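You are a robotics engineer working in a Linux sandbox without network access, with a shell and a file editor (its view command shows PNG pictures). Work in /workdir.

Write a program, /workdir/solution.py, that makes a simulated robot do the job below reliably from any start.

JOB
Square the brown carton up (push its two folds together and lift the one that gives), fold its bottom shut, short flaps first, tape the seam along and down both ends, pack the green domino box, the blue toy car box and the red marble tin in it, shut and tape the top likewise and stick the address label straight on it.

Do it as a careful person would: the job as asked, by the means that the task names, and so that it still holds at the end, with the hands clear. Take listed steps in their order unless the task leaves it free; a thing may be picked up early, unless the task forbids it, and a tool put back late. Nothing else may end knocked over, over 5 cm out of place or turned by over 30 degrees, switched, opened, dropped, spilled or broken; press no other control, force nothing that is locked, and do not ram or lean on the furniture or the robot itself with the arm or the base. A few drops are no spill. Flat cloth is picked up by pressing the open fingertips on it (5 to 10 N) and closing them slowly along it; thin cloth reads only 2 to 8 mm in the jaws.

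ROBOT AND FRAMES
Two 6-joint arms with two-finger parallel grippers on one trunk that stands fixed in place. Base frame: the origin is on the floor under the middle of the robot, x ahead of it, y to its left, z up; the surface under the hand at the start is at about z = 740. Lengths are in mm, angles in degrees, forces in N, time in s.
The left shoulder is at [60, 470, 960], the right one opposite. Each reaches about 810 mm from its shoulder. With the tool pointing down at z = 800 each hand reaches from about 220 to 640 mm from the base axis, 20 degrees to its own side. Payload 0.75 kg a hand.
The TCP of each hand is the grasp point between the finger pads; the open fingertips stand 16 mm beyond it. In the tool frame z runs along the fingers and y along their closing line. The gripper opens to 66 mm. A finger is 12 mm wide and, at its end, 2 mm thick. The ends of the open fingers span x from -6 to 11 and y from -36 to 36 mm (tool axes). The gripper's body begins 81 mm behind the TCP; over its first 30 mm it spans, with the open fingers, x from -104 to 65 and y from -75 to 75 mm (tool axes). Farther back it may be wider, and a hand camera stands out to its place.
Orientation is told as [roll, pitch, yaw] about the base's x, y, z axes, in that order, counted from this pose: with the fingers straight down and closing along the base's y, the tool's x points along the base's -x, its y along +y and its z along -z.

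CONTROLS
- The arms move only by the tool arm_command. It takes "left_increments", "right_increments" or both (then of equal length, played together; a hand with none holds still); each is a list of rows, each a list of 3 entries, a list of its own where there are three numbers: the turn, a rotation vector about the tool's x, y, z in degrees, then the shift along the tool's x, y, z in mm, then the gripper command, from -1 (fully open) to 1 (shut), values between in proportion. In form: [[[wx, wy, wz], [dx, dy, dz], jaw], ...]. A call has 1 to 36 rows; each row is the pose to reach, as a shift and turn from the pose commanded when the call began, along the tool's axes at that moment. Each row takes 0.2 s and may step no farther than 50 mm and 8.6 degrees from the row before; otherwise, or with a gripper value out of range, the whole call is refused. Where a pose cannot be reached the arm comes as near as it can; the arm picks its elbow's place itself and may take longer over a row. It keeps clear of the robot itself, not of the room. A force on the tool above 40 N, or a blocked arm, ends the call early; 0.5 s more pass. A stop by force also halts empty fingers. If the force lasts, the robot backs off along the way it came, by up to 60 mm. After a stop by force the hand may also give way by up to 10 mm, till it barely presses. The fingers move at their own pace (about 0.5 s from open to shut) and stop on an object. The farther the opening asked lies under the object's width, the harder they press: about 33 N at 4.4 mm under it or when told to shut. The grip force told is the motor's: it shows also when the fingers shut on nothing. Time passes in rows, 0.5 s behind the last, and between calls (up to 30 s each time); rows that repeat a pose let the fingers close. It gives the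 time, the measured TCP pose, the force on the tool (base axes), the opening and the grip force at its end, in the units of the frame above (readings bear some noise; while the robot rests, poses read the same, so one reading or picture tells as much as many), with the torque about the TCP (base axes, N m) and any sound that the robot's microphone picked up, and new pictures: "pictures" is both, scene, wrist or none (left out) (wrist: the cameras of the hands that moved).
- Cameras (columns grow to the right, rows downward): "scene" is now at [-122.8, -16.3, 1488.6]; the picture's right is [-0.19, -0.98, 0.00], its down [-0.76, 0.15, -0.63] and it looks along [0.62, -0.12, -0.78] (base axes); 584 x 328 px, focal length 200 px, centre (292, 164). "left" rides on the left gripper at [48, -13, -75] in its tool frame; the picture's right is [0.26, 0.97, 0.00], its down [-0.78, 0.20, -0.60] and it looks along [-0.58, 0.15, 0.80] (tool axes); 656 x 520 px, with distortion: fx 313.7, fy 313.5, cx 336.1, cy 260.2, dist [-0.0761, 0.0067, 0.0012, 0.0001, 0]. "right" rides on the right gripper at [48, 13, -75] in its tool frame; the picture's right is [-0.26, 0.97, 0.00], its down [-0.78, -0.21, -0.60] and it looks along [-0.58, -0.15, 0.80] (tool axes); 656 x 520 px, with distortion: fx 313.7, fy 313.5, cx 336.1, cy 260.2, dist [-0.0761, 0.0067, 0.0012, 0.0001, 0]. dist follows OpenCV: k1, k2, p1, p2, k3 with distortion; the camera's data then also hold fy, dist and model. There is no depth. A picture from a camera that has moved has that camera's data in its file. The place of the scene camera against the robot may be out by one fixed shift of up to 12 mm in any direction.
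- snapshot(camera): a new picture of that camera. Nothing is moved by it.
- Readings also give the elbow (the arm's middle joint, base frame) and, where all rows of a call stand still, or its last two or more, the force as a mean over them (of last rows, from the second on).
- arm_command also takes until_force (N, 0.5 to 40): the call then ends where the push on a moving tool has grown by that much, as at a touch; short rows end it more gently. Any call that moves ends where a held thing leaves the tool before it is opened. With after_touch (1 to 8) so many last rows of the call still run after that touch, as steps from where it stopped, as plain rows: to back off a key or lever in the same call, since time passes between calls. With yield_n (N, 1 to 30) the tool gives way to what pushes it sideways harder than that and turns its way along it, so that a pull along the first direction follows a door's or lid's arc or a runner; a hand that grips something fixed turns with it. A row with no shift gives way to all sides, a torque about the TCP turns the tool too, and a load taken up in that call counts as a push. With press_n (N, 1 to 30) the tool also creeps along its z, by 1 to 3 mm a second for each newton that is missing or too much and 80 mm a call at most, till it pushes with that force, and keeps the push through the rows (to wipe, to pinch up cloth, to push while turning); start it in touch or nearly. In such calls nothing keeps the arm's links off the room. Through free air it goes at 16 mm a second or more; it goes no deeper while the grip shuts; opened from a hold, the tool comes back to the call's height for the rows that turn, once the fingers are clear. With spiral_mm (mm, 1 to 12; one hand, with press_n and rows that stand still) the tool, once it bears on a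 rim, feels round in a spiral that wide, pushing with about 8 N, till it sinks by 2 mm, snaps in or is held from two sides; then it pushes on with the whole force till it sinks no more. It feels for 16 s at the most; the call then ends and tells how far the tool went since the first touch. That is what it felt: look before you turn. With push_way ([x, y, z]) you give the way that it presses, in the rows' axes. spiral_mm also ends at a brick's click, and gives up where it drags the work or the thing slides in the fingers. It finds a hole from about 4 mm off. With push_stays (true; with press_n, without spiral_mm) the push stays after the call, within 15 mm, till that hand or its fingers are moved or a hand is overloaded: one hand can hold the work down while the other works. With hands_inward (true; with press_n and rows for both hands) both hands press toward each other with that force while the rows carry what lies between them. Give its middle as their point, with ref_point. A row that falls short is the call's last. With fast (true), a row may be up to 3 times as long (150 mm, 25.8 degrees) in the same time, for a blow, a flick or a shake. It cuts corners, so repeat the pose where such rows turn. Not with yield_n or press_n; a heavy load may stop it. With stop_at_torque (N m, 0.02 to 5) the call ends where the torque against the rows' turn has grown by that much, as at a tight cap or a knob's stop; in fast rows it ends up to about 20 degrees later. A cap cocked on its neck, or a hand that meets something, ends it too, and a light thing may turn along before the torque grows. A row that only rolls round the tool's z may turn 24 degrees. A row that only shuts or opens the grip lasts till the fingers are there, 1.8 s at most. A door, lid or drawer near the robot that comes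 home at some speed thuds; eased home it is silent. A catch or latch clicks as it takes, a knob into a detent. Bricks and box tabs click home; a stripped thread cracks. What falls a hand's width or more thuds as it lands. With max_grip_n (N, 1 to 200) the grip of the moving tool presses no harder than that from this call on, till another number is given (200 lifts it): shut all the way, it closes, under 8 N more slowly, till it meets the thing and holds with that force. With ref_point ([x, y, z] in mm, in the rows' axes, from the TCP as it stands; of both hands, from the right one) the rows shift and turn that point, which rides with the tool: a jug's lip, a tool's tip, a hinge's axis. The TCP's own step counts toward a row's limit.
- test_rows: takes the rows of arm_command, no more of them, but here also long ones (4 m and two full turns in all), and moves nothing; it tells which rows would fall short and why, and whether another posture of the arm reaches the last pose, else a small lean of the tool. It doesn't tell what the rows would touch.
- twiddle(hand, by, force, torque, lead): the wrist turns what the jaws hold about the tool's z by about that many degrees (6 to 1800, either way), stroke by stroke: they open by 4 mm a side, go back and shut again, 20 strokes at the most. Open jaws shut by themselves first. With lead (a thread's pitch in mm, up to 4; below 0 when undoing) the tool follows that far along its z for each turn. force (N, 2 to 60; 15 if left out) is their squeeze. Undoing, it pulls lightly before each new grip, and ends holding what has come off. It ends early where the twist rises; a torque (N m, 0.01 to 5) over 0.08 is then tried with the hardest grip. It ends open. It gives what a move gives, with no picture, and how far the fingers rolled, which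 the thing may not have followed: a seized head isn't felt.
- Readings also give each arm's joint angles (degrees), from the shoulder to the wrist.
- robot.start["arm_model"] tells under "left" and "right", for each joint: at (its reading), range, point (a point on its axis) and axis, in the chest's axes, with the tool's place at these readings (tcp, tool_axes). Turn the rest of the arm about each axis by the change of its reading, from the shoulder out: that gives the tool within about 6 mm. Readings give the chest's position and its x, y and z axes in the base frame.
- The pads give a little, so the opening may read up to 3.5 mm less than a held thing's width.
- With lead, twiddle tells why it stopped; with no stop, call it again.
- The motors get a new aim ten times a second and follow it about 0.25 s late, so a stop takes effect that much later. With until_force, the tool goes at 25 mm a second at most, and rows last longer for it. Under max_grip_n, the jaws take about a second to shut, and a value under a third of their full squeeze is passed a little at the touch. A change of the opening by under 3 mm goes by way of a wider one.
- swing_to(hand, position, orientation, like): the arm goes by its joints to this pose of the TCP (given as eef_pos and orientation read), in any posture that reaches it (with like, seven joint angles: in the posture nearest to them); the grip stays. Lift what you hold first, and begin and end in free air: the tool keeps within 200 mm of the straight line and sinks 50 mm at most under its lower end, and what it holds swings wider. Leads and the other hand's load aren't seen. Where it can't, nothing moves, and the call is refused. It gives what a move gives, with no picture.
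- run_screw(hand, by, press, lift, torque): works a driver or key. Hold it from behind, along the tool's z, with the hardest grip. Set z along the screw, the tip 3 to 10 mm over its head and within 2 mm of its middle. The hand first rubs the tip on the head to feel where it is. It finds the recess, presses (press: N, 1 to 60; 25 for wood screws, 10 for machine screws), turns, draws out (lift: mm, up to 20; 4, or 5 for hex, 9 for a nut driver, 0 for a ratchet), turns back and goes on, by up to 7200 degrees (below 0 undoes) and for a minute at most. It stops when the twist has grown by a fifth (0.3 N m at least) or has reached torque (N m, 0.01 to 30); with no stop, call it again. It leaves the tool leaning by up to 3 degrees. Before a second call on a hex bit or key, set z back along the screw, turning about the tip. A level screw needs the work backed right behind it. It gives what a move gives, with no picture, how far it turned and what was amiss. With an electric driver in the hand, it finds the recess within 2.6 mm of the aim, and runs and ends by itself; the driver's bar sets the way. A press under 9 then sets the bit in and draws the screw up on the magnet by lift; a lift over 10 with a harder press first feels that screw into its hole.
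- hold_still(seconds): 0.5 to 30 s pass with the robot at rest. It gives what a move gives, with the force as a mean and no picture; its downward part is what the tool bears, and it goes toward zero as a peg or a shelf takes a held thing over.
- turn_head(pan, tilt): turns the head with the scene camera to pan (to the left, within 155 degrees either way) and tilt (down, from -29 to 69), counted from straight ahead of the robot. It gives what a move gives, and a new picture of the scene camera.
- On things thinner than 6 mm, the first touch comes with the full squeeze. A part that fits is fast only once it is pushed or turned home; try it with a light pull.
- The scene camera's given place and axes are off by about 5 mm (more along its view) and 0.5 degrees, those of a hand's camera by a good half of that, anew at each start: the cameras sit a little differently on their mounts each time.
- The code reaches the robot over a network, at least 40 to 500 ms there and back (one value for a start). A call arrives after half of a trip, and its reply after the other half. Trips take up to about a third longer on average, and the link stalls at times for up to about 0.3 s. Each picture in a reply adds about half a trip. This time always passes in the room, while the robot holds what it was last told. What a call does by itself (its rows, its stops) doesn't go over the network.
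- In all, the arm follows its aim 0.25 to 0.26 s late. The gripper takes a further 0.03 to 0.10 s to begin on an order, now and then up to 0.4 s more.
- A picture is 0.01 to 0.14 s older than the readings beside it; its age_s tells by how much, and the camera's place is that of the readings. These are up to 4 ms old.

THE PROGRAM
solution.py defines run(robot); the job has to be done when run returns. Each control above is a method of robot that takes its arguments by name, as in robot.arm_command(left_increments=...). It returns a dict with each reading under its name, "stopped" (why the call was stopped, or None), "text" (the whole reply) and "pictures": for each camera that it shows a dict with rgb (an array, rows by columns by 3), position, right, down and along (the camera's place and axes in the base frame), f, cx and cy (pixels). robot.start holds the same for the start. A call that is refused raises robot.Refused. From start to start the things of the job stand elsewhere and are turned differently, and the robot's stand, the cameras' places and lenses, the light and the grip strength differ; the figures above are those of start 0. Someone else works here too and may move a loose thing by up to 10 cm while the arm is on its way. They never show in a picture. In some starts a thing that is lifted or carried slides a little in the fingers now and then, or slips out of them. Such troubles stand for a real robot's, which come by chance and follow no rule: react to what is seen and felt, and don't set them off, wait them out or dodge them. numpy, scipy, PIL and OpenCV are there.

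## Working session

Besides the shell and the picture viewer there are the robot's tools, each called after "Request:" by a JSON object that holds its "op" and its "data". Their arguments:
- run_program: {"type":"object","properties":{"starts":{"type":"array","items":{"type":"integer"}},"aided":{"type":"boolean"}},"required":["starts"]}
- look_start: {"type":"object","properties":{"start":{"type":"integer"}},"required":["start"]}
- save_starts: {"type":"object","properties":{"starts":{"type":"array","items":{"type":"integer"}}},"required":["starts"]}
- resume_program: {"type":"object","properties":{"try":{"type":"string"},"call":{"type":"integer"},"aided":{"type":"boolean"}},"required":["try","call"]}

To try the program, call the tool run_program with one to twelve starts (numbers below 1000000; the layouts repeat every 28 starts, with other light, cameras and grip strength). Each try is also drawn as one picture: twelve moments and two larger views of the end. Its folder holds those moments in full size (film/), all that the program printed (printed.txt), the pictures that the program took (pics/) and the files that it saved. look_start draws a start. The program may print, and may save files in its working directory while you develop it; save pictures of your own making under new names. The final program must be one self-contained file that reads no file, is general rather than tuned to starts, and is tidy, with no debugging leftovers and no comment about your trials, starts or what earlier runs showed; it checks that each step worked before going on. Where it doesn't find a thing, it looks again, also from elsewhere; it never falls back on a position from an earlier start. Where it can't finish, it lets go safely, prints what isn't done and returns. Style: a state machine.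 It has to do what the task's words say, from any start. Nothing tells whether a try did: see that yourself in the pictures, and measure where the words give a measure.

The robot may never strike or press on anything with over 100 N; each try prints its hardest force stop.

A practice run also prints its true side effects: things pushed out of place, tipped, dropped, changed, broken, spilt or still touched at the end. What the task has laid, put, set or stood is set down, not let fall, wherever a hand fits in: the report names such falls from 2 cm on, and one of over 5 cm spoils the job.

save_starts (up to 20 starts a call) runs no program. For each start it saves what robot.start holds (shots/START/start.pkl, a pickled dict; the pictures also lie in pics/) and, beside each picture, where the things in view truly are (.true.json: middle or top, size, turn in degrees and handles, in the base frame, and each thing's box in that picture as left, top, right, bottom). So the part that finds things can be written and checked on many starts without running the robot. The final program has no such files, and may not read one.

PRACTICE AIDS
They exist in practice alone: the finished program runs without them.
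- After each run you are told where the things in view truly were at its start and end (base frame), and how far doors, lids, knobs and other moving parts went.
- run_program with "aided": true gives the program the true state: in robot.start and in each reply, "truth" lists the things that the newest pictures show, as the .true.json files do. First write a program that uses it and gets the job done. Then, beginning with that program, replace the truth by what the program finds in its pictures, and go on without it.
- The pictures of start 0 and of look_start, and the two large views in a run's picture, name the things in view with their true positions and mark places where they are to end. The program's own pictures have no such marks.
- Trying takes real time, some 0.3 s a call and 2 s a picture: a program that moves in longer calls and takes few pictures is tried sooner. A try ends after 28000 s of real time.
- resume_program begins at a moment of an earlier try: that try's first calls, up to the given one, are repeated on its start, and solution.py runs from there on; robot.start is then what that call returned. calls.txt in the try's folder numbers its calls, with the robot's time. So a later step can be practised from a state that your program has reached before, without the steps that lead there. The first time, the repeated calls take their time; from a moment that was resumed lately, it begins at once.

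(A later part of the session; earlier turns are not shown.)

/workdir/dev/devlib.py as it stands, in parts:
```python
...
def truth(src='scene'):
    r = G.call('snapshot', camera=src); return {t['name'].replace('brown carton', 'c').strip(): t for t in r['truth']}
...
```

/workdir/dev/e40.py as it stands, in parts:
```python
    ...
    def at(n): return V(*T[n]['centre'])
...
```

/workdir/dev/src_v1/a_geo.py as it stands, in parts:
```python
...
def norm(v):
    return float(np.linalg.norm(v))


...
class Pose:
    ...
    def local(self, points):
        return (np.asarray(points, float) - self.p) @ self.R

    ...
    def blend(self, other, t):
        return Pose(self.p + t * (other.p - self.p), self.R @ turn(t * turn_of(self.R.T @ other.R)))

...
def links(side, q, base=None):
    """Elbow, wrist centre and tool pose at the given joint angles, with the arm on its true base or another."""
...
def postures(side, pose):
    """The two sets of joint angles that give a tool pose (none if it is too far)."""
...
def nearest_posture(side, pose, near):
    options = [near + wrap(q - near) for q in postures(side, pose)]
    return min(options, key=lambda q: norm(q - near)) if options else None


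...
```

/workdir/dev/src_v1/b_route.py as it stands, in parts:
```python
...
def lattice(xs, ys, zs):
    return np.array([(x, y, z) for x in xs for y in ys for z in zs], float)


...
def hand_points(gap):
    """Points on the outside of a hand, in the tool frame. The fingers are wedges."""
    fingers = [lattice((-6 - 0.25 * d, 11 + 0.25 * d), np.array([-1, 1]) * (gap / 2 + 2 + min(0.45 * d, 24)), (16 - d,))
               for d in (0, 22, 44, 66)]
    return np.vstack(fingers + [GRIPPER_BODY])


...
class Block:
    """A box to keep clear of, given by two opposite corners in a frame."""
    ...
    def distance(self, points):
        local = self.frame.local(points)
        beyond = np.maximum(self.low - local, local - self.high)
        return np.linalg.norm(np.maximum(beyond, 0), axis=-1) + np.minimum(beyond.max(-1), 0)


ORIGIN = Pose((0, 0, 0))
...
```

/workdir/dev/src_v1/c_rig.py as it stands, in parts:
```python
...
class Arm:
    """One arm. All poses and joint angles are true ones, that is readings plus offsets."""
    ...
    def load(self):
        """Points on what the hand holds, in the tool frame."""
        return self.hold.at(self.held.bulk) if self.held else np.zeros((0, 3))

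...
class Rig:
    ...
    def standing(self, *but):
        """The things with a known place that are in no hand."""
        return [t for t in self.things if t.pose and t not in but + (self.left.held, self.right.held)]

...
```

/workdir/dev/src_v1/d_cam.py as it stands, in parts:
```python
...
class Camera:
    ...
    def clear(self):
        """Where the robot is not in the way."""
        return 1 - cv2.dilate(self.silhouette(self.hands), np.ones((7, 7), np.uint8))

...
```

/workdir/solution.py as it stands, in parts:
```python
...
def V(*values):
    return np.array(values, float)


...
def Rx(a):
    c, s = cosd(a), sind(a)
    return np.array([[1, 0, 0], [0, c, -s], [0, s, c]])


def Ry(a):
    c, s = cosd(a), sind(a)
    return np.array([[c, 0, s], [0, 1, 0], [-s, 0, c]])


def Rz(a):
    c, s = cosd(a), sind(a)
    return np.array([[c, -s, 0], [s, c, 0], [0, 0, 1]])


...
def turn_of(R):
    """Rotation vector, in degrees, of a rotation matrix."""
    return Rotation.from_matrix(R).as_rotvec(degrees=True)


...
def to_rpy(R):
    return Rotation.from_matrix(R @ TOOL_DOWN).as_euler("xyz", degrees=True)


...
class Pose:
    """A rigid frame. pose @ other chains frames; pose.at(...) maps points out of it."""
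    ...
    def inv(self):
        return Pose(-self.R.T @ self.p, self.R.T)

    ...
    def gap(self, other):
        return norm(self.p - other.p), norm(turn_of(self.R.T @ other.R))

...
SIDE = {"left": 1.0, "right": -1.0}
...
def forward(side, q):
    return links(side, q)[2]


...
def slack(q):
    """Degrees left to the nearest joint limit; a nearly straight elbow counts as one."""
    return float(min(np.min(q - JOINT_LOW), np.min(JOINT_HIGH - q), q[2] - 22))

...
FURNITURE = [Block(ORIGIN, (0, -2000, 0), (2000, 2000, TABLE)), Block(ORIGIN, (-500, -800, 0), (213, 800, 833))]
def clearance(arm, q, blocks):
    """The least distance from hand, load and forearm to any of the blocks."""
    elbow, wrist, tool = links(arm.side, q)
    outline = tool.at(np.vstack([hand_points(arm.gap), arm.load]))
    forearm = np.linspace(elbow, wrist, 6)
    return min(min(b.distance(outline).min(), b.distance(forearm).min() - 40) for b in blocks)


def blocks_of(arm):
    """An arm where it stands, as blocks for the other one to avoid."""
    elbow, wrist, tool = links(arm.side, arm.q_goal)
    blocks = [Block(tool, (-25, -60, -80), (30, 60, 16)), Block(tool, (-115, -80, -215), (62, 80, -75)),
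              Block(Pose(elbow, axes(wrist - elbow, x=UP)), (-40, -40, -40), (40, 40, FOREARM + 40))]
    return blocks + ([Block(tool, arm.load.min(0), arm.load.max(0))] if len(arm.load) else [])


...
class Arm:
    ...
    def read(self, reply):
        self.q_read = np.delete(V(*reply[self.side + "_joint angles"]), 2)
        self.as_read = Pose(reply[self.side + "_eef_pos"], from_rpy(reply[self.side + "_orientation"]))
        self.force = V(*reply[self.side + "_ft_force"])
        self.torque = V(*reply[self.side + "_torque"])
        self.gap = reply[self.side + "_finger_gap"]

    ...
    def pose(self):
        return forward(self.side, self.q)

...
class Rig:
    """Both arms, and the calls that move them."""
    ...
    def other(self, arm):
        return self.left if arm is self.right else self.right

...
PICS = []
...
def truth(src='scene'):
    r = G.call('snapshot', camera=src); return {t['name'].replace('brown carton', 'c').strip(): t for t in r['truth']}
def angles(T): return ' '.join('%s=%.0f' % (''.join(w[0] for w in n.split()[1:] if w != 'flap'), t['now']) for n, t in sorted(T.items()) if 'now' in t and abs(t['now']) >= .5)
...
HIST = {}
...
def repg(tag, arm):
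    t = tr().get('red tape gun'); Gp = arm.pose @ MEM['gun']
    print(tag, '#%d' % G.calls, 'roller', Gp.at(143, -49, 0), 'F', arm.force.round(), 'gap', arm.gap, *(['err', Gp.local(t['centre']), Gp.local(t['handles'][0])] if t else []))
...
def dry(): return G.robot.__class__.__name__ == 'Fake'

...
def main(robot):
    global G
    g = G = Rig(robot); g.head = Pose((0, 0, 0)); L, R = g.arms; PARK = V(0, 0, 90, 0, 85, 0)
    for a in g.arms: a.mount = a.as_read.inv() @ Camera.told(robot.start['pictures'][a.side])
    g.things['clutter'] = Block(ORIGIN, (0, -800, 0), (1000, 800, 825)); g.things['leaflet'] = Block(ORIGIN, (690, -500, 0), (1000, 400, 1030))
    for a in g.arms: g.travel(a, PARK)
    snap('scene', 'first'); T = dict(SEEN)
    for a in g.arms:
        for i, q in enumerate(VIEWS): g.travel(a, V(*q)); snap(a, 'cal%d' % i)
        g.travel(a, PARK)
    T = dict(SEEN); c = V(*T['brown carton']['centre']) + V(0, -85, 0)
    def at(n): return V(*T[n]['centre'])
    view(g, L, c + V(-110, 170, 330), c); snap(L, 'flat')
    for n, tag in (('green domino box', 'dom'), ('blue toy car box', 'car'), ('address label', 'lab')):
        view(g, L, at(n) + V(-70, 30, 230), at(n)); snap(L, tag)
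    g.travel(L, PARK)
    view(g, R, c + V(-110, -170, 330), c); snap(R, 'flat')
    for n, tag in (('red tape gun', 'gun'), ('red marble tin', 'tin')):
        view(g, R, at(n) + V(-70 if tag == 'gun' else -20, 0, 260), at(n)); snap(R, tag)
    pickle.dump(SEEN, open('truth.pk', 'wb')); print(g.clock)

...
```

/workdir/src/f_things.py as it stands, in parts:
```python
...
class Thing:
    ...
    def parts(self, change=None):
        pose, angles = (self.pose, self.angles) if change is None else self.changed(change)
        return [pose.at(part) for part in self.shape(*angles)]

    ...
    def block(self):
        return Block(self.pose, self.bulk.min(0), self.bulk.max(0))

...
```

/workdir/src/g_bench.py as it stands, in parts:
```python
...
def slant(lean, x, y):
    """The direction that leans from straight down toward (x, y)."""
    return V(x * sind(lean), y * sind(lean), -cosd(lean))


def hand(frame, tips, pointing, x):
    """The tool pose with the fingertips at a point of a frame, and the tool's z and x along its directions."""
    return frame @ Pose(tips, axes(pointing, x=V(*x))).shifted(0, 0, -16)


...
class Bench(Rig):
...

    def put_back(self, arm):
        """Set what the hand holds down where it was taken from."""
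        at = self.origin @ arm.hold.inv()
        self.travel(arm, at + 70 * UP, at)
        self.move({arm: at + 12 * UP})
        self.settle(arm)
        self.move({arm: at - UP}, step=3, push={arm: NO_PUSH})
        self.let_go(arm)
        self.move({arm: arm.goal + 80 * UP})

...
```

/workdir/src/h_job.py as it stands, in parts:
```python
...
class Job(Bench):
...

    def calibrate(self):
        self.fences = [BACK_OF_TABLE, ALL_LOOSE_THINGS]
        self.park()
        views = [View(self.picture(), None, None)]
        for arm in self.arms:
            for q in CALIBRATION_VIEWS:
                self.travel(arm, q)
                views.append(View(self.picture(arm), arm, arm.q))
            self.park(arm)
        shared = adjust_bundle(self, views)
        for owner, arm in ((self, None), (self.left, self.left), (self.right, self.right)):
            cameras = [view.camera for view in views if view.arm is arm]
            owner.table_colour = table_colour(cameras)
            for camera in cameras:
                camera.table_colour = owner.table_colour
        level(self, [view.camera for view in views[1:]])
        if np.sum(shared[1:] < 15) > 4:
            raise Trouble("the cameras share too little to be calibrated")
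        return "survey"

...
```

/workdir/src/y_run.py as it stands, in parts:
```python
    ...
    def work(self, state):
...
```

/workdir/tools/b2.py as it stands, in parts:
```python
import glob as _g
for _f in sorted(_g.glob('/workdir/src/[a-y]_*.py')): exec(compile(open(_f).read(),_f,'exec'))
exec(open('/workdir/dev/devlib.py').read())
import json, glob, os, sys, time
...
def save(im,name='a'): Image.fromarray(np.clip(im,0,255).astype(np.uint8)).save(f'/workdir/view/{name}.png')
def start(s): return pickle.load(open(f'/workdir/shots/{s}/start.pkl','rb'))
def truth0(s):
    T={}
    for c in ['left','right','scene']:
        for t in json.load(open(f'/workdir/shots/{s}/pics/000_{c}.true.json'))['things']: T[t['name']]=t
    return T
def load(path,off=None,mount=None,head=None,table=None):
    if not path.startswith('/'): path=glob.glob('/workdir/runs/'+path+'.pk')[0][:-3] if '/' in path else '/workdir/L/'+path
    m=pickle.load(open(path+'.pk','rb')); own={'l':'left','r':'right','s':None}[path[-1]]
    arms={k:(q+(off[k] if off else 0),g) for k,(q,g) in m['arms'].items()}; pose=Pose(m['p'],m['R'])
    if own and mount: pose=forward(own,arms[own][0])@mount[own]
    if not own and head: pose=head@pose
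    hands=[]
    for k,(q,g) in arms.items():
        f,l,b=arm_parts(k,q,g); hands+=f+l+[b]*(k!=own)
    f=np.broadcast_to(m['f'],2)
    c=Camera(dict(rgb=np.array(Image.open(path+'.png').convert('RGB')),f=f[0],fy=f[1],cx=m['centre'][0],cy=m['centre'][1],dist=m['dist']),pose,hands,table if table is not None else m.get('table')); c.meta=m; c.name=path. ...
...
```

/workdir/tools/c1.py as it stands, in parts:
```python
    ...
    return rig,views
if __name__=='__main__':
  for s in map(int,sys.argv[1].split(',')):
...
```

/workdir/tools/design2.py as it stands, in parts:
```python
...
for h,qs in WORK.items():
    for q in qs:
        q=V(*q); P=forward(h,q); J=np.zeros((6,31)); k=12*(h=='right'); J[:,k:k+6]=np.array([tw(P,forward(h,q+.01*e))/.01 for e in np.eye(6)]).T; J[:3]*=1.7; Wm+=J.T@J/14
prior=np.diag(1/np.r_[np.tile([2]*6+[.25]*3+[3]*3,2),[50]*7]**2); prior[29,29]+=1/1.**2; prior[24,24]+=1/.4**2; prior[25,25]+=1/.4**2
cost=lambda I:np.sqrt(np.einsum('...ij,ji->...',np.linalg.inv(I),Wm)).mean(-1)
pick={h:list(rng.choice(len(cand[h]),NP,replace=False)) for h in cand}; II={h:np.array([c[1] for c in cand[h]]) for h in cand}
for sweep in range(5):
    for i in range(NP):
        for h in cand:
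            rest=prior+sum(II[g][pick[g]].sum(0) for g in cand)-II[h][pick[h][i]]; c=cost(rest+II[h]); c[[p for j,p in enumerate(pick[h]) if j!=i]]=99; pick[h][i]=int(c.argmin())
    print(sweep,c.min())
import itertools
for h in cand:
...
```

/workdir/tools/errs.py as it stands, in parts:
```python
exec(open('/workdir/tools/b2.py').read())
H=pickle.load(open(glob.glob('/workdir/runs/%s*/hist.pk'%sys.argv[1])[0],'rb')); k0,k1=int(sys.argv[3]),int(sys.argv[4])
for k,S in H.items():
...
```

```bash
cd /workdir; ls runs/061_start0/pics | head -4; cat runs/061_start0/pics/$(ls runs/061_start0/pics | grep json | sed -n 5p) | cut -c1-500; echo; cat > dev/hx.py <<'EOF'

# ---- dev harness
import pickle, base64, zlib, sys, traceback, io, types, time as _time
np.set_printoptions(precision=1, suppress=True, linewidth=200)
KNOWN = ('clock', 'left_', 'right_', 'chest', 'head pan', 'left joints', 'right joints', 'truth', 'stops so far')
DEV = dict(calls=0, clock=0.0, state='', job=None); TRACE = []; HIST = {}; SEEN = {}; PICS = {}; FITS = []
STATES = [n for n in '''calibrate survey lift_fold square stand_up fold_bottom_ends fold_bottom_sides hold_shut fetch_gun tape check_tape
 turn_over pack check_packed fold_top shift stick_label check_label recover'''.split() if hasattr(Job, n)]
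class _P(pickle.Pickler):
    def persistent_id(self, o):
        if isinstance(o, (type, types.FunctionType)) and globals().get(o.__name__) is o and o.__module__ == Job.__module__: return o.__name__
class _U(pickle.Unpickler):
    def persistent_load(self, n): return globals()[n]
def dumps(o): f = io.BytesIO(); _P(f).dump(o); return f.getvalue()
def loads(b): return _U(io.BytesIO(b)).load()
def caller():
    f = sys._getframe(2); out = []
    while f:
        if f.f_code.co_name in STATES: return '%s:%d %s' % (f.f_code.co_name, f.f_lineno, '>'.join(out[::-1][:2]))
        out.append(f.f_code.co_name); f = f.f_back
    return ''
def log(*a): print('#%d t%.0f' % (DEV['calls'], DEV['clock']), *a)
_call = Rig.call
def call(self, name, **k):
    r = _call(self, name, **k); DEV['calls'] += 1; DEV['clock'] = r.get('clock', DEV['clock']); where = caller()
    SEEN.update({t['name']: t for t in r.get('truth', [])})
    extra = [l for l in r.get('text', '').split('\n') if l and l != 'taken' and not l.startswith(KNOWN)]
    if extra and not all(e.startswith('heard: rip') for e in extra): log('   !', where, ' | '.join(extra)[:170])
    TRACE.append(dict(n=DEV['calls'], t=DEV['clock'], name=name, where=where, truth=r.get('truth'), extra=extra,
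                      arms={a.side: dict(q=a.q, goal=a.q_goal, push=a.push, force=a.force, gap=a.gap, jaw=a.jaw, held=a.held and a.held.name) for a in self.arms},
                      things={t.name: (t.pose.p, t.pose.R, t.angles.copy()) for t in self.things if t.pose}))
    return r
Rig.call = call
_send = Rig.send
def send(self, rows, options):
    stop = _send(self, rows, options)
    for a in rows: TRACE[-1]['arms'][a.side].update(goal=rows[a][-1].q, push=rows[a][-1].push, jaw=rows[a][-1].jaw)
    return stop
Rig.send = send
_picture = Rig.picture
def picture(self, arm=None):
    c = _picture(self, arm); c.n = DEV['calls']
    PICS[c.n] = dict(name=arm.side if arm else 'scene', p=c.pose.p, R=c.pose.R, hands=c.hands, table=c.table_colour, where=caller()); return c
Rig.picture = picture
_fit = fit
def fit(thing, cameras, spread, others=(), coarsest=16):
    before = dumps(thing); P, A = thing.pose, thing.angles; m = _fit(thing, cameras, spread, others, coarsest); by = sys._getframe(1).f_code.co_name
    if by != 'search':
        FITS.append(dict(n=DEV['calls'], by=by, thing=before, after=dumps(thing), pics=[getattr(c, 'n', 0) for c in cameras], spread=spread, others=others, coarsest=coarsest, match=tuple(m)))
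        D = P.inv() @ thing.pose
        log('  ', by, thing.name, 'q%.2f s%.2f' % m, 'd', D.p.round().astype(int), turn_of(D.R).round().astype(int), *([thing.angles.round().astype(int)] if len(A) else []))
    return m
def carton_truth():
    T = {n.replace('brown carton', 'c').strip(): t for n, t in SEEN.items() if n.startswith('brown carton')}
    if 'c' not in T: return ''
    return '%s yaw %s tilt %s ' % (np.round(T['c']['centre']).astype(int), T['c'].get('yaw'), T['c'].get('tilt')) + ' '.join(
        '%s=%.0f' % (''.join(w[0] for w in n.split()[1:] if w != 'flap'), t['now']) for n, t in sorted(T.items()) if 'now' in t and abs(t['now']) >= .5)
class Stop(BaseException): pass
def wrap_state(name):
    inner = getattr(Job, name)
    def state(self):
        key = DEV['calls']
        HIST[key] = dumps(dict(job={k: v for k, v in self.__dict__.items() if k != 'robot'}, base=BASE, state=name, calls=key, clock=DEV['clock'], seen=SEEN))
        c = self.carton
        log('==', name, *([c.pose.p[:2].round().astype(int), round(c.pose.yaw), c.angles.round().astype(int)] if c.pose else []), '| truth', carton_truth())
        DEV.setdefault('visits', Counter())[name] += 1
        if name in STOP or '%s%d' % (name, DEV['visits'][name]) in STOP:
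            if DEV['state']: raise Stop()
        DEV['state'] = name
        return inner(self)
    setattr(Job, name, state)
STOP = (); RESUME = []
for _n in STATES: wrap_state(_n)
def run(robot):
    job = DEV['job'] = Job(robot); state = 'calibrate'
    for blob in RESUME:
        S = loads(zlib.decompress(base64.b64decode(blob)))
        if all(np.abs(a.q_read - b.q_read).max() < 0.3 for a, b in zip(job.arms, S['job']['arms'])):
            job.__dict__.update(S['job']); BASE.update(S['base']); SEEN.update(S['seen']); DEV.update(calls=S['calls'], clock=S['clock']); state = S['state']
            globals().get('patch', lambda j: None)(job); break
    else:
        if robot.start.get('clock', 0) > 5: print('no state to resume'); return
    try: job.work(state)
    except Stop: pass
    except Exception: print(traceback.format_exc()[-1200:])
    log('end')
    pickle.dump(dict(hist=HIST, trace=TRACE, pics=PICS, fits=FITS, base={k: (v.p, v.R) for k, v in BASE.items()}), open('dev.pk', 'wb')); print(' ' * 2500)
EOF
cat > tools/mk <<'EOF'
#!/usr/bin/env python3
# mk [stop=a,b] [x=extra.py] [run:call ...]: build a dev solution;  mk final: the plain one
import sys, glob, pickle, zlib, base64, time, py_compile
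src = ''.join(open(f).read() for f in sorted(glob.glob('/workdir/src/[a-y]_*.py')))
if sys.argv[1:] != ['final']:
    src += open('/workdir/dev/hx.py').read()
    for a in sys.argv[1:]:
        if a.startswith('stop='): src += '\nSTOP = %r\n' % a[5:].split(',')
        elif a.startswith('x='): src += open('/workdir/dev/' + a[2:]).read()
        else:
            r, c = a.split(':'); d = glob.glob('/workdir/runs/%s*' % r.replace('/', '_start'))[0] if '/' not in r else '/workdir/runs/' + r.replace('/', '_start')
            print(d.split('/')[-1], c)
            src += '\nRESUME.append(%r)\n' % base64.b64encode(zlib.compress(pickle.load(open(d + '/dev.pk', 'rb'))['hist'][int(c)]))
open('/workdir/solution.py', 'w').write(src); py_compile.compile('/workdir/solution.py', doraise=True); print('built', time.strftime('%T'))
EOF
cat > tools/dry.py <<'EOF'
"""kinematic dry run on the saved layouts: dry.py [starts] """
import glob, sys, json, pickle, traceback
for _f in ['']: exec(compile(''.join(open(f).read() for f in sorted(glob.glob('/workdir/src/[a-y]_*.py'))), 'all', 'exec'))
np.set_printoptions(precision=0, suppress=True, linewidth=200)
def truth0(s):
    T={}
    for c in ['left','right','scene']:
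        for t in json.load(open(f'/workdir/shots/{s}/pics/000_{c}.true.json'))['things']: T[t['name']]=t
    return T
NAMES={'carton':'brown carton','tape gun':'red tape gun','label':'address label','domino box':'green domino box','toy car box':'blue toy car box','marble tin':'red marble tin'}
class Fake:
    Refused = RuntimeError
    def __init__(s, n):
        s.start = pickle.load(open(f'/workdir/shots/{n}/start.pkl','rb')); s.calls=0; s.rows=0; s.pics=0
        s.q = {h: np.delete(V(*s.start[h+'_joint angles']),2) for h in SIDE}; s.gap={h:66. for h in SIDE}
    def reply(s):
        r = dict(stopped=None, text=''); s.calls+=1
        for h in SIDE:
            P = forward(h, s.q[h])
            r.update({h + '_joint angles': np.insert(s.q[h], 2, 0), h + '_eef_pos': P.p, h + '_orientation': to_rpy(P.R), h + '_ft_force': [0, 0, 0], h + '_finger_gap': s.gap[h]})
        return r
    def __getattr__(s, n): return lambda **k: s.reply()
class Cam:
    def share(s,*a,**k): return 1.0,1.0
STAT={}; CUR={}
def stack():
    f=sys._getframe(2); out=[]
    while f:
        out.append(f); f=f.f_back
        if f and f.f_code.co_name=='work': return out[::-1]
    return []
def note(job, arm, qs):
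    st=stack(); name=st[0].f_code.co_name+('' if job.crease==BOTTOM_UP else '^')+(str(len(job.to_pack)) if st[0].f_code.co_name=='pack' else '')
    busy=[f.f_locals.get('thing') for f in st]+([job.label] if 'label' in name else [])+([job.gun] if name.startswith('tape') and any(f.f_code.co_name=='put_back' for f in st) else [])
    travel=any(f.f_code.co_name=='travel' for f in st)
    for q in qs[::2]+qs[-1:]:
        vals={'q5':abs(q[4]) if not travel else 99,'slack':slack(q),'stand':clearance(arm,q,FURNITURE[1:]),'arms':clearance(arm,q,blocks_of(job.other(arm)))}
        for t in job.standing(job.carton,*busy): vals[t.name]=clearance(arm,q,[t.block()])
        for k,v in vals.items():
            key=(name,arm.side[0],k)
            if v<STAT.get(key,(1e9,))[0]: STAT[key]=(v,CUR['s'],st[0].f_lineno)
            if v<LIM.get(k,10): CUR.setdefault('bad',{}).setdefault(key,set()).add(CUR['s'])
LIM={'q5':10,'slack':3,'stand':12,'arms':-5}
_send=Rig.send; _swing=Rig.swing
def send(self, rows, options):
    for arm,r in rows.items():
        self.robot.q[arm.side]=r[-1].q; g=33*(1-r[-1].jaw)
        t=[f.f_locals.get('thing') for f in stack() if f.f_code.co_name=='pick_up']
        self.robot.gap[arm.side]=max(g,arm.held.width if arm.held else t[0].width if t else 0)
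    n=len(r); self.robot.rows+=n; old={a:a.q_goal for a in rows}
    for i in list(range(0,n,2))+[n-1]:
        for a in rows: a.q_goal=rows[a][i].q
        for a in rows: note(self,a,[rows[a][i].q])
    return _send(self, rows, options)
def swing(self, arm, q, *a): self.robot.q[arm.side]=q; return _swing(self, arm, q, *a)
def picture(self, arm=None): self.robot.pics+=1; return Cam()
Rig.send=send; Rig.swing=swing; Rig.picture=picture
def fit(thing,*a,**k): return Match(1.,1.)
def search(thing,*a,**k):
    t=CUR['T'].get(NAMES[thing.name]) or dict(centre=[520,-460,0],yaw=10)
    thing.pose=Pose(V(*t['centre'][:2],740),Rz(t['yaw'])); return Match(1.,1.)
Job.calibrate=lambda self:'survey'
def recover(self): raise SystemExit
Job.recover=recover
if __name__=='__main__':
  for s in (list(map(int,sys.argv[1:])) or range(28)):
    CUR.update(s=s,T=truth0(s)); r=Fake(s); job=Job(r)
    try: job.work('calibrate')
    except SystemExit: print('  ^ start',s)
    if len(sys.argv)>1: print(s,'calls',r.calls,'rows',r.rows,'pics',r.pics,'time %.0f'%(r.rows*.2+r.calls*.9+r.pics*2))
  for key,ss in CUR.get('bad',{}).items(): print(*key,'%.0f at start %d line %d;'%STAT[key],len(ss),'starts')
EOF
time python3 tools/dry.py 7 2>&1 | tail -30
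```

```text
000_left.json
000_left.png
000_right.json
000_right.png
{"position": [338.9, 409.5, 1214.7], "right": [-0.7316, 0.0408, -0.6805], "down": [0.2786, 0.929, -0.2438], "along": [0.6222, -0.3679, -0.691], "f": 313.7, "cx": 336.1, "cy": 260.2, "fy": 313.5, "dist": [-0.0761, 0.0067, 0.0012, 0.0001, 0], "model": "radial", "age_s": 0.028}

survey: the carton is not as expected
  ^ start 7
7 calls 12 rows 151 pics 13 time 67
real	0m4.937s
user	0m3.745s
sys	0m0.299s
```

```bash
cd /workdir; sed -i 's/^def fit(thing,\*a,\*\*k): return Match(1.,1.)/def fit(thing,*a,**k): thing.pose=thing.pose+0; return Match(1.,1.)/' tools/dry.py; time python3 tools/dry.py 7 2>&1 | tail -30
```

```text
/workdir/tools/dry.py:22: UserWarning: Gimbal lock detected. Setting third angle to zero since it is not possible to uniquely determine all angles.
  def __getattr__(s, n): return lambda **k: s.reply()
7 calls 326 rows 2916 pics 76 time 1029
lift_fold r tape gun -26 at start 7 line 1318; 1 starts
square r tape gun -9 at start 7 line 1361; 1 starts
fetch_gun r q5 10 at start 7 line 1572; 1 starts
fetch_gun r marble tin -3 at start 7 line 1572; 1 starts
tape r arms -18 at start 7 line 1609; 1 starts
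tape l arms -17 at start 7 line 1619; 1 starts
tape r marble tin -4 at start 7 line 1620; 1 starts
tape r q5 10 at start 7 line 1620; 1 starts
turn_over r stand 5 at start 7 line 1427; 1 starts
turn_over l label 3 at start 7 line 1427; 1 starts
shift^ l stand 4 at start 7 line 1539; 1 starts
fetch_gun^ r q5 10 at start 7 line 1572; 1 starts
tape^ r arms -18 at start 7 line 1609; 1 starts
tape^ l arms -34 at start 7 line 1619; 1 starts
tape^ r q5 10 at start 7 line 1620; 1 starts
real	0m54.584s
user	0m52.701s
sys	0m0.148s
```

```bash
cd /workdir; python3 - <<'EOF'
p='/workdir/tools/dry.py'; s=open(p).read()
s=s.replace("import glob, sys,","import warnings; warnings.simplefilter('ignore')\nimport os; os.environ['OMP_NUM_THREADS']=os.environ['OPENBLAS_NUM_THREADS']='1'\nimport glob, sys,")
a=s.index("    for q in qs[::2]+qs[-1:]:"); b=s.index("        for k,v in vals.items():")
s=s[:a]+'''    for q in qs:
        e,w,tool=links(arm.side,q); P=tool.at(np.vstack([hand_points(arm.gap),arm.load])); F=np.linspace(e,w,6)
        cl=lambda bs: min(min(b.distance(P).min(),b.distance(F).min()-40) for b in bs)
        o=job.other(arm); O=links(o.side,o.q_goal)[2].at(np.vstack([hand_points(o.gap),o.load]))
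        vals={'q5':abs(q[4]) if not travel else 99,'slack':slack(q),'stand':cl(FURNITURE[1:]),'arms':np.linalg.norm(P[:,None]-O,axis=2).min()}
        if P[:,2].min()<850:
          for t in job.standing(job.carton,*busy):
            if t.name=='marble tin': d=t.pose.local(P); vals[t.name]=np.maximum(np.hypot(d[:,0],d[:,1])-28,d[:,2]-52).min()
            elif t.name=='tape gun': d=t.pose.local(P); vals[t.name]=min(np.maximum(np.hypot(d[:,0]-38.5,d[:,1]-9.5)-53,d[:,2]-58).min(),cl([Block(t.pose,(-152,-30,0),(0,-4,46)),Block(t.pose,(0,-62,0),(156,0,58))]))
            else: vals[t.name]=cl([t.block()])
'''+s[b:]
s=s.replace("for i in list(range(0,n,2))+[n-1]:","for i in range(n-1,-1,-3):").replace("'arms':-5","'arms':20")
s=s.replace('''  for s in (list(map(int,sys.argv[1:])) or range(28)):
    CUR.update(s=s,T=truth0(s)); r=Fake(s); job=Job(r)
    try: job.work('calibrate')
    except SystemExit: print('  ^ start',s)
    if len(sys.argv)>1: print(s,'calls',r.calls,'rows',r.rows,'pics',r.pics,'time %.0f'%(r.rows*.2+r.calls*.9+r.pics*2))
  for key,ss in CUR.get('bad',{}).items(): print(*key,'%.0f at start %d line %d;'%STAT[key],len(ss),'starts')
''','''  import multiprocessing as mp, time
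  args=[a for a in sys.argv[1:] if a.isdigit()]
  for a in sys.argv[1:]:
    if a.startswith('stop='): setattr(Job,a[5:],lambda self:'done')
  def one(s):
    STAT.clear(); CUR.clear(); CUR.update(s=s,T=truth0(s)); r=Fake(s); job=Job(r); t0=time.process_time()
    try: job.work('calibrate')
    except SystemExit: print('  ^ start',s)
    if args: print(s,'calls',r.calls,'rows',r.rows,'pics',r.pics,'time %.0f'%(r.rows*.2+r.calls*.9+r.pics*2),'cpu %.0f'%(time.process_time()-t0))
    return {k:STAT[k] for k in CUR.get('bad',{})}
  res=mp.Pool(2).map(one,list(map(int,args)) or range(28),1); LINES=''.join(open(f).read() for f in sorted(glob.glob('/workdir/src/[a-y]_*.py'))).split('\\n')
  for key in dict.fromkeys(k for r in res for k in r):
    v=sorted(r[key] for r in res if key in r); print(*key,' '.join('%.0f@%d'%x[:2] for x in v[:6]),'(%d)'%len(v),'|',LINES[v[0][2]-1].strip()[:60])
''')
open(p,'w').write(s)
EOF
time python3 tools/dry.py 2>&1 | tail -70
```

```text
lift_fold: the left hand cannot reach [ 384. -484.  825.]
  ^ start 1
lift_fold: the left hand cannot reach [495.  45. 825.]
  ^ start 2
survey: the left camera cannot get a view
  ^ start 21
fetch_gun: the right hand cannot reach [ 470. -528.  830.]
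  ^ start 24
survey: the left camera cannot get a view
  ^ start 25
fetch_gun r q5 7@0 9@3 9@4 9@5 9@6 9@9 (20) | self.pick_up(self.right, self.gun, [hand(ORIGIN, (-28, -17, 
tape r arms 7@3 7@4 7@5 7@6 7@9 7@10 (21) | roll(10 - END, height, 60, -3, -10)
tape r q5 7@0 10@7 10@3 10@4 10@5 10@6 (20) | self.put_back(right)
turn_over r stand 5@0 5@3 5@4 5@5 5@6 5@7 (21) | self.carry(hands, [(start, 38), (start + 30 * UP, 30)] + rol
shift^ l stand 4@0 4@3 4@4 4@5 4@6 4@7 (21) | self.approach([{self.left: behind(start, 15)}, {self.left: b
fetch_gun^ r q5 6@0 9@3 9@4 9@5 9@6 9@9 (20) | self.pick_up(self.right, self.gun, [hand(ORIGIN, (-28, -17, 
tape^ r arms 7@5 7@9 7@11 7@12 7@13 7@14 (21) | roll(10 - END, height, 60, -3, -10)
tape^ r q5 7@0 10@3 10@4 10@5 10@6 10@9 (20) | self.put_back(right)
lift_fold l domino box -9@14 -5@20 -4@26 1@3 1@12 2@6 (10) | self.move([hands(0, 8), hands(0)], step=5)
square l domino box -2@14 1@20 1@26 1@3 1@6 1@12 (9) | self.move({left: holder(start, 8) + 15 * UP, right: corner(s
fetch_gun r marble tin -9@14 -5@4 -5@6 -5@15 -5@18 -5@26 (10) | self.pick_up(self.right, self.gun, [hand(ORIGIN, (-28, -17, 
lift_fold r tape gun -3@24 5@4 5@6 5@15 5@16 5@18 (8) | self.move([hands(0, 8), hands(0)], step=5)
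square r tape gun 0@24 2@22 4@4 4@6 4@15 4@16 (8) | self.move({left: holder(start, 8) + 15 * UP, right: corner(s
pack^3 l label -14@6 1@26 2@4 (3) | self.pick_up(arm, thing, grasps, 66, 1.5)
turn_over l label -23@8 6@5 7@13 8@9 8@17 8@20 (8) | self.carry(hands, [(start, 38), (start + 30 * UP, 30)] + rol
tape r marble tin -9@14 -4@7 -3@17 (3) | self.put_back(right)
lift_fold l label 1@8 (1) | self.move([hands(0, 8), hands(0)], step=5)
square l label 1@8 (1) | self.move({left: [holder(start, 8), holder(start)], right: [
fetch_gun r stand -13@8 (1) | self.pick_up(self.right, self.gun, [hand(ORIGIN, (-28, -17, 
tape r stand -13@8 (1) | self.put_back(right)
fetch_gun^ r stand -13@8 (1) | self.pick_up(self.right, self.gun, [hand(ORIGIN, (-28, -17, 
tape^ r stand -13@8 (1) | self.put_back(right)
square l slack 1@24 1@11 (2) | self.move([{left: holder(angle), right: corner(angle, 4)} fo
lift_fold r marble tin -12@13 (1) | self.move([hands(0, 8), hands(0)], step=5)
square r marble tin -2@13 (1) | self.move({left: holder(start, 8) + 15 * UP, right: corner(s
pack^2 l label 6@17 (1) | self.pick_up(arm, thing, grasps, 66, 1.5)
lift_fold l q5 9@22 (1) | bend((40, 9), (55, 6), (70, 4), (80, 3), (65, 3), (50, 2), (
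square l q5 9@22 (1) | self.move([{left: holder(angle), right: corner(angle, 4)} fo
real	7m45.984s
user	14m51.651s
sys	0m0.582s
```

```bash
cd /workdir; cat > tools/lay2.py <<'EOF'
exec(open('/workdir/tools/dry.py').read().split("if __name__")[0])
from PIL import Image
S=0.34; tiles=[]
for s in range(28):
    T=truth0(s); job=Job(Fake(s)); im=np.full((int(560*S),int(1100*S),3),235,np.uint8); row=[]
    px=lambda P: np.round(np.column_stack([(480-P[:,1])*S,(740-P[:,0])*S])).astype(np.int32)
    cv2.fillConvexPoly(im,cv2.convexHull(px(lattice((100,213),(-700,500),(0,)))),(120,120,120))
    for t,col in zip(job.things,((200,160,90),(255,110,0),(0,180,0),(0,80,255),(255,255,255),(255,0,60))):
        d=T.get(NAMES[t.name])
        if not d: row.append('-'*14); continue
        t.pose=Pose(V(*d['centre'][:2],740),Rz(d['yaw'])); row.append('%4d %4d %4d'%(*d['centre'][:2],d['yaw']))
        if t.name=='label': cv2.fillConvexPoly(im,cv2.convexHull(px(t.pose.at(t.unseen))),(60,60,60))
        for p in t.parts(): cv2.fillConvexPoly(im,cv2.convexHull(px(p)),col)
    cv2.putText(im,str(s),(3,14),0,.5,(0,0,0)); cv2.rectangle(im,(0,0),im.shape[1::-1],(0,0,0)); tiles.append(im); print('%2d'%s,' |'.join(row))
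Image.fromarray(np.vstack([np.hstack(tiles[i:i+4]) for i in range(0,28,4)])).save('/workdir/view/a.png')
EOF
python3 tools/lay2.py
```

```text
 0  419  -63  -74 | 549 -453   -7 | 451  163  131 | 504  304   11 | 606  181 -103 | 321 -396 -101
 1 -------------- |-------------- | 450  150   -3 | 471  270 -179 | 623  190  -90 | 410 -420  -90
 2  471  -91 -100 |-------------- | 453  155 -131 | 424  312  -47 | 619  177  -74 | 330 -479   57
 3  428  -24  -80 |-------------- | 480  151   -5 | 446  323  109 | 624  171  -98 | 402 -407  -79
 4  505  -45  -90 |-------------- | 498  168 -170 | 498  311   17 | 623  190  -90 | 410 -420  -90
 5  415  -71 -104 |-------------- | 364  148  -13 | 412  276   46 | 583  155  -67 | 280 -436   13
 6  505  -45  -90 |-------------- | 533  184   86 | 426  251  177 | 623  190  -90 | 410 -420  -90
 7  426  -65  -90 | 521 -446  -10 | 370  183   28 | 471  357  -71 | 579  170 -119 | 294 -446  -81
 8  384 -123  -91 | 419 -516   10 | 378  278  -40 | 327  170   -7 | 473  140  -90 | 260 -470  -90
 9  447  -61  -94 |-------------- | 351  197 -163 | 372  326  128 | 573  190  -90 | 360 -420  -90
10  450  -21  -95 |-------------- | 392  210   27 | 395  387 -131 | 605  184  -65 | 406 -409  -88
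11  475  -65  -98 |-------------- | 436  138 -165 | 494  324 -104 | 598  230 -113 | 336 -406  -92
12  470  -27  -74 |-------------- | 436  154 -171 | 429  312 -133 | 672  203  -75 | 387 -405  -72
13  403  -53  -91 |-------------- | 320  163  -16 | 394  300 -134 | 534  209  -61 | 368 -395 -118
14  490  -50  -94 |-------------- | 483  123   -5 | 452  300  124 | 622  224  -73 | 332 -470   20
15  505  -45  -90 |-------------- | 483  185   -8 | 543  305   71 | 623  190  -90 | 410 -420  -90
16  505  -45  -90 |-------------- | 483  148 -149 | 445  292   25 | 623  190  -90 | 356 -436   28
17  455  -45  -90 |-------------- | 387  144   -4 | 458  235 -162 | 573  190  -90 | 307 -471  158
18  505  -45  -90 |-------------- | 450  150   -3 | 414  320  101 | 623  190  -90 | 410 -420  -90
19 -------------- | 574 -437   27 | 459  188   26 | 559  314   18 | 586  173  -95 | 385 -421 -101
20  455  -45  -90 |-------------- | 445  175   86 | 400  340 -144 | 573  190  -90 | 360 -420  -90
21 -------------- |-------------- | 450  150   -3 | 546  323  -94 | 623  190  -90 | 410 -420  -90
22  395  -69  -68 |-------------- | 337  212   74 | 405  358  138 | 530  257 -104 | 311 -384  -68
23  456  -55  -96 |-------------- | 400  150   -3 | 379  333   67 | 573  190  -90 | 360 -420  -90
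24  410 -173  -78 | 509 -516   -8 | 337  189   91 | 245  227  -74 | 481  166 -106 | 249 -373  -83
25 -------------- |-------------- | 492  203   16 | 572  318  139 | 623  190  -90 | 410 -420  -90
26  505  -45  -90 |-------------- | 504  132 -176 | 551  321 -130 | 623  190  -90 | 410 -420  -90
27  499 -114  -92 |-------------- | 513  105 -180 | 533  242   91 | 623  140  -90 | 353 -465  -23
```

View /workdir/view/a.png

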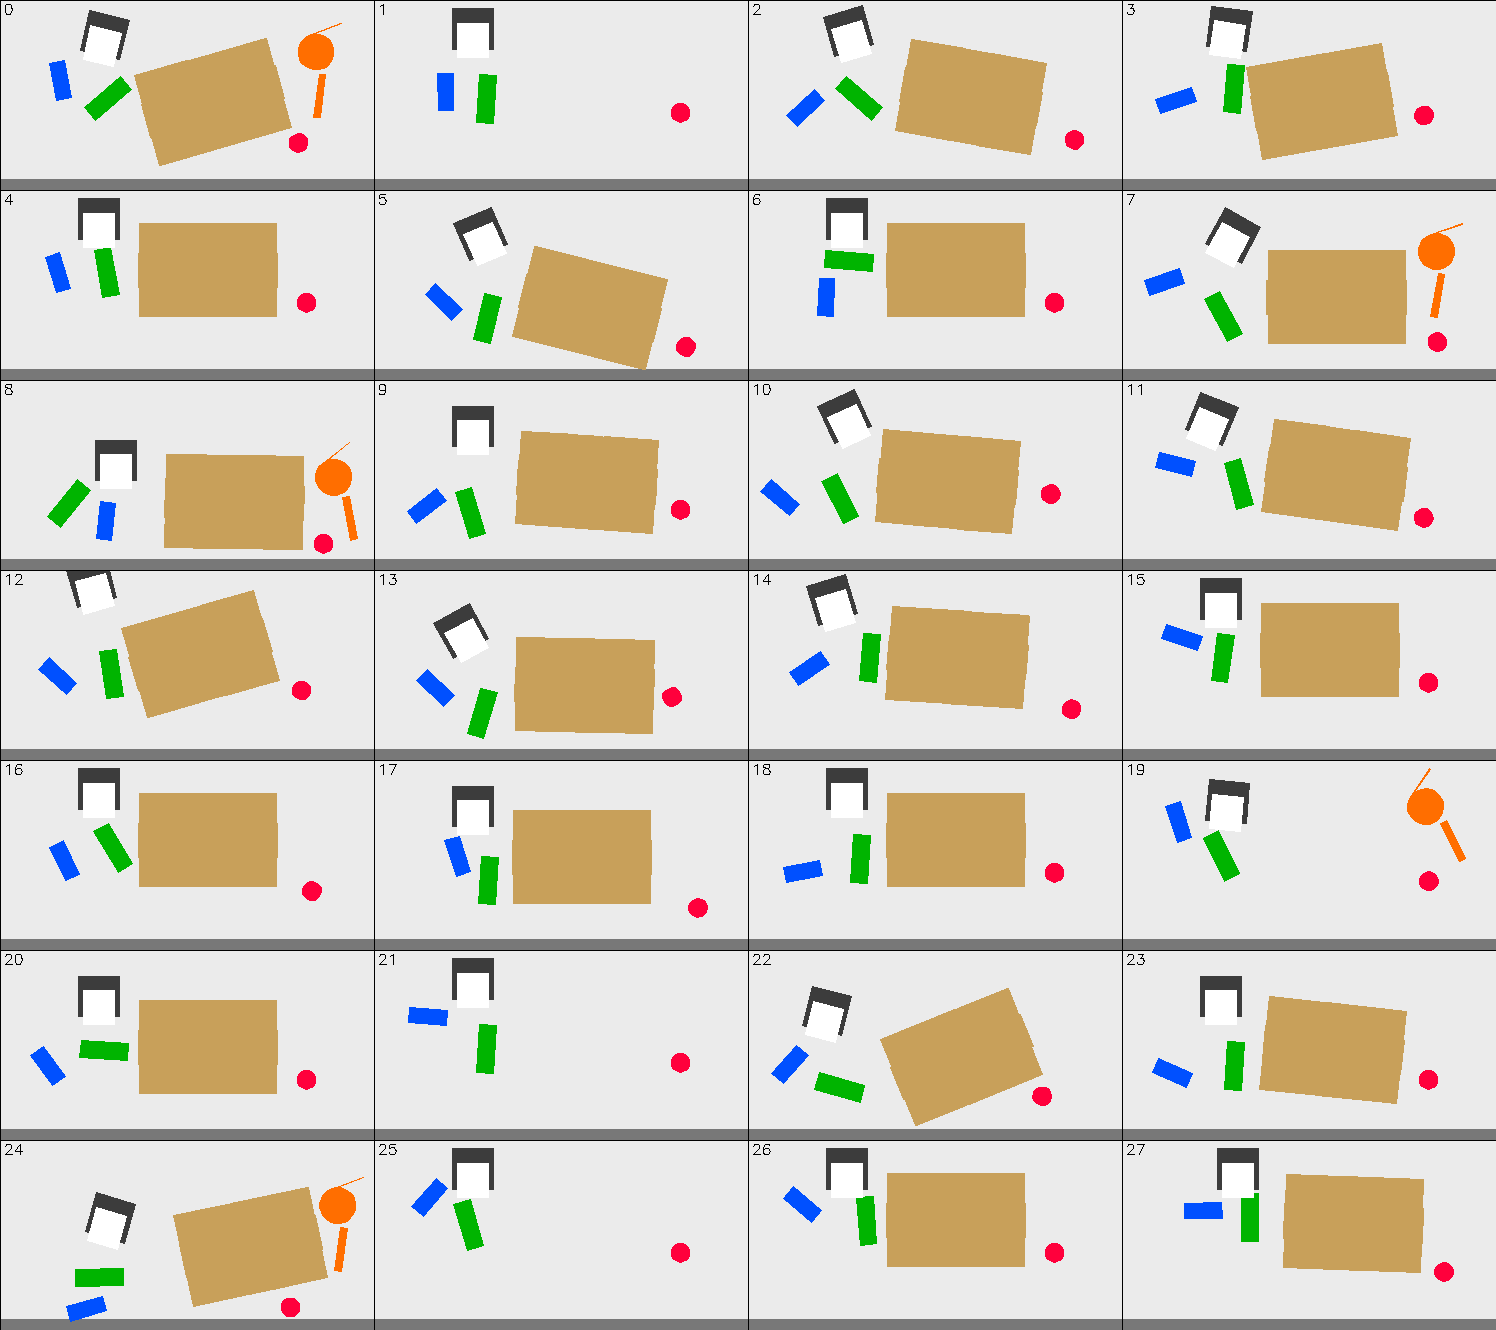

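```bash
cd /workdir; python3 - <<'EOF'
import pickle
for s in (0,7,8,12,22,25):
    T=pickle.load(open('/workdir/runs/061_start%d/truth.pk'%s,'rb'))
    T=T if isinstance(T,dict) else {t['name']:t for t in T}
    print(s,[(n,T[n]['centre'][:2],T[n]['yaw']) for n in T if 'gun' in n or n=='brown carton' or 'tin' in n])
EOF
cat > tools/g1.py <<'EOF'
exec(open('/workdir/tools/dry.py').read().split("if __name__")[0])
arm=Arm('right'); arm.gap=22; arm.q_goal=PARK
for crease,K in ((187,PACKING_PLACE),(103,TAPING_PLACE)):
  top=crease+1.75; wall=END+11.5; foot=max(top-62,52)
  for ln in (36,30,24,18,12):
    hold=hand(ORIGIN,(-28,-17,7),slant(ln,1,0),(1,0,0))
    tool=lambda a,h,p: K@Pose((a,0,h),Ry(p)@Rx(90))@Pose(-ROLLER)@hold
    way=[(wall+25,top+30,135),(wall+25,foot+20,135),(wall,foot,135),(wall,top+20,135),(END-14,top+12,120),(80,top+12,100),(15,top+12,95),(-50,top+12,85),(10-END,top+12,60),(-wall,top+8,38),(-wall,top-14,26),(-wall,foot,32),(-wall,foot,58),(-wall-24,foot,55),(-wall-34,top+60,55)]
    P=[tool(*w) for w in way]; out=[]
    for first in postures('right',P[0]):
        qs=[first]
        for a,b in zip(P,P[1:]):
            for t in (.25,.5,.75,1): qs.append(None if qs[-1] is None else nearest_posture('right',a.blend(b,t),qs[-1]))
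        if qs[-1] is None: out.append('unreach %d'%(sum(q is not None for q in qs)//4)); continue
        out.append('slack %.0f q5 %.0f..%.0f stand %.0f table %.0f carton %.0f'%(min(map(slack,qs)),min(q[4] for q in qs),max(q[4] for q in qs),min(clearance(arm,q,FURNITURE[1:]) for q in qs),min(clearance(arm,q,FURNITURE[:1]) for q in qs),min(clearance(arm,q,[Block(K,(-END,-FLANK,0),(END,FLANK,top))]) for q in qs)))
    print(crease,ln,out[0])
EOF
python3 tools/g1.py
```

```text
0 [('brown carton', [419.0, -63.0], -74.0), ('red marble tin', [321.0, -396.0], -101.0), ('red tape gun', [549.0, -453.0], -7.0)]
7 [('brown carton', [426.0, -65.0], -90.0), ('red marble tin', [294.0, -446.0], -81.0), ('red tape gun', [521.0, -446.0], -10.0)]
8 [('brown carton', [384.0, -123.0], -91.0), ('red marble tin', [260.0, -470.0], -90.0), ('red tape gun', [419.0, -516.0], 10.0)]
12 [('brown carton', [470.0, -27.0], -74.0), ('red marble tin', [387.0, -405.0], -72.0), ('red tape gun', [581.0, -487.0], 29.0)]
22 [('brown carton', [395.0, -69.0], -68.0), ('red marble tin', [311.0, -384.0], -68.0), ('red tape gun', [551.0, -433.0], 2.0)]
25 [('red marble tin', [410.0, -420.0], -90.0), ('red tape gun', [569.0, -466.0], 10.0), ('brown carton', [505.0, -45.0], -90.0)]
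187 36 slack 22 q5 32..78 stand 106 table 197 carton 116
187 30 slack 28 q5 22..70 stand 101 table 191 carton 115
187 24 slack 31 q5 12..64 stand 96 table 184 carton 105
187 18 slack 33 q5 2..60 stand 91 table 178 carton 94
187 12 slack -125 q5 8..56 stand 86 table 171 carton 83
103 36 slack 21 q5 17..75 stand 31 table 123 carton 124
103 30 slack 24 q5 7..70 stand 26 table 116 carton 123
103 24 slack -129 q5 4..65 stand 22 table 110 carton 113
103 18 slack -122 q5 14..62 stand 16 table 103 carton 102
103 12 slack -114 q5 24..60 stand 11 table 96 carton 91
```

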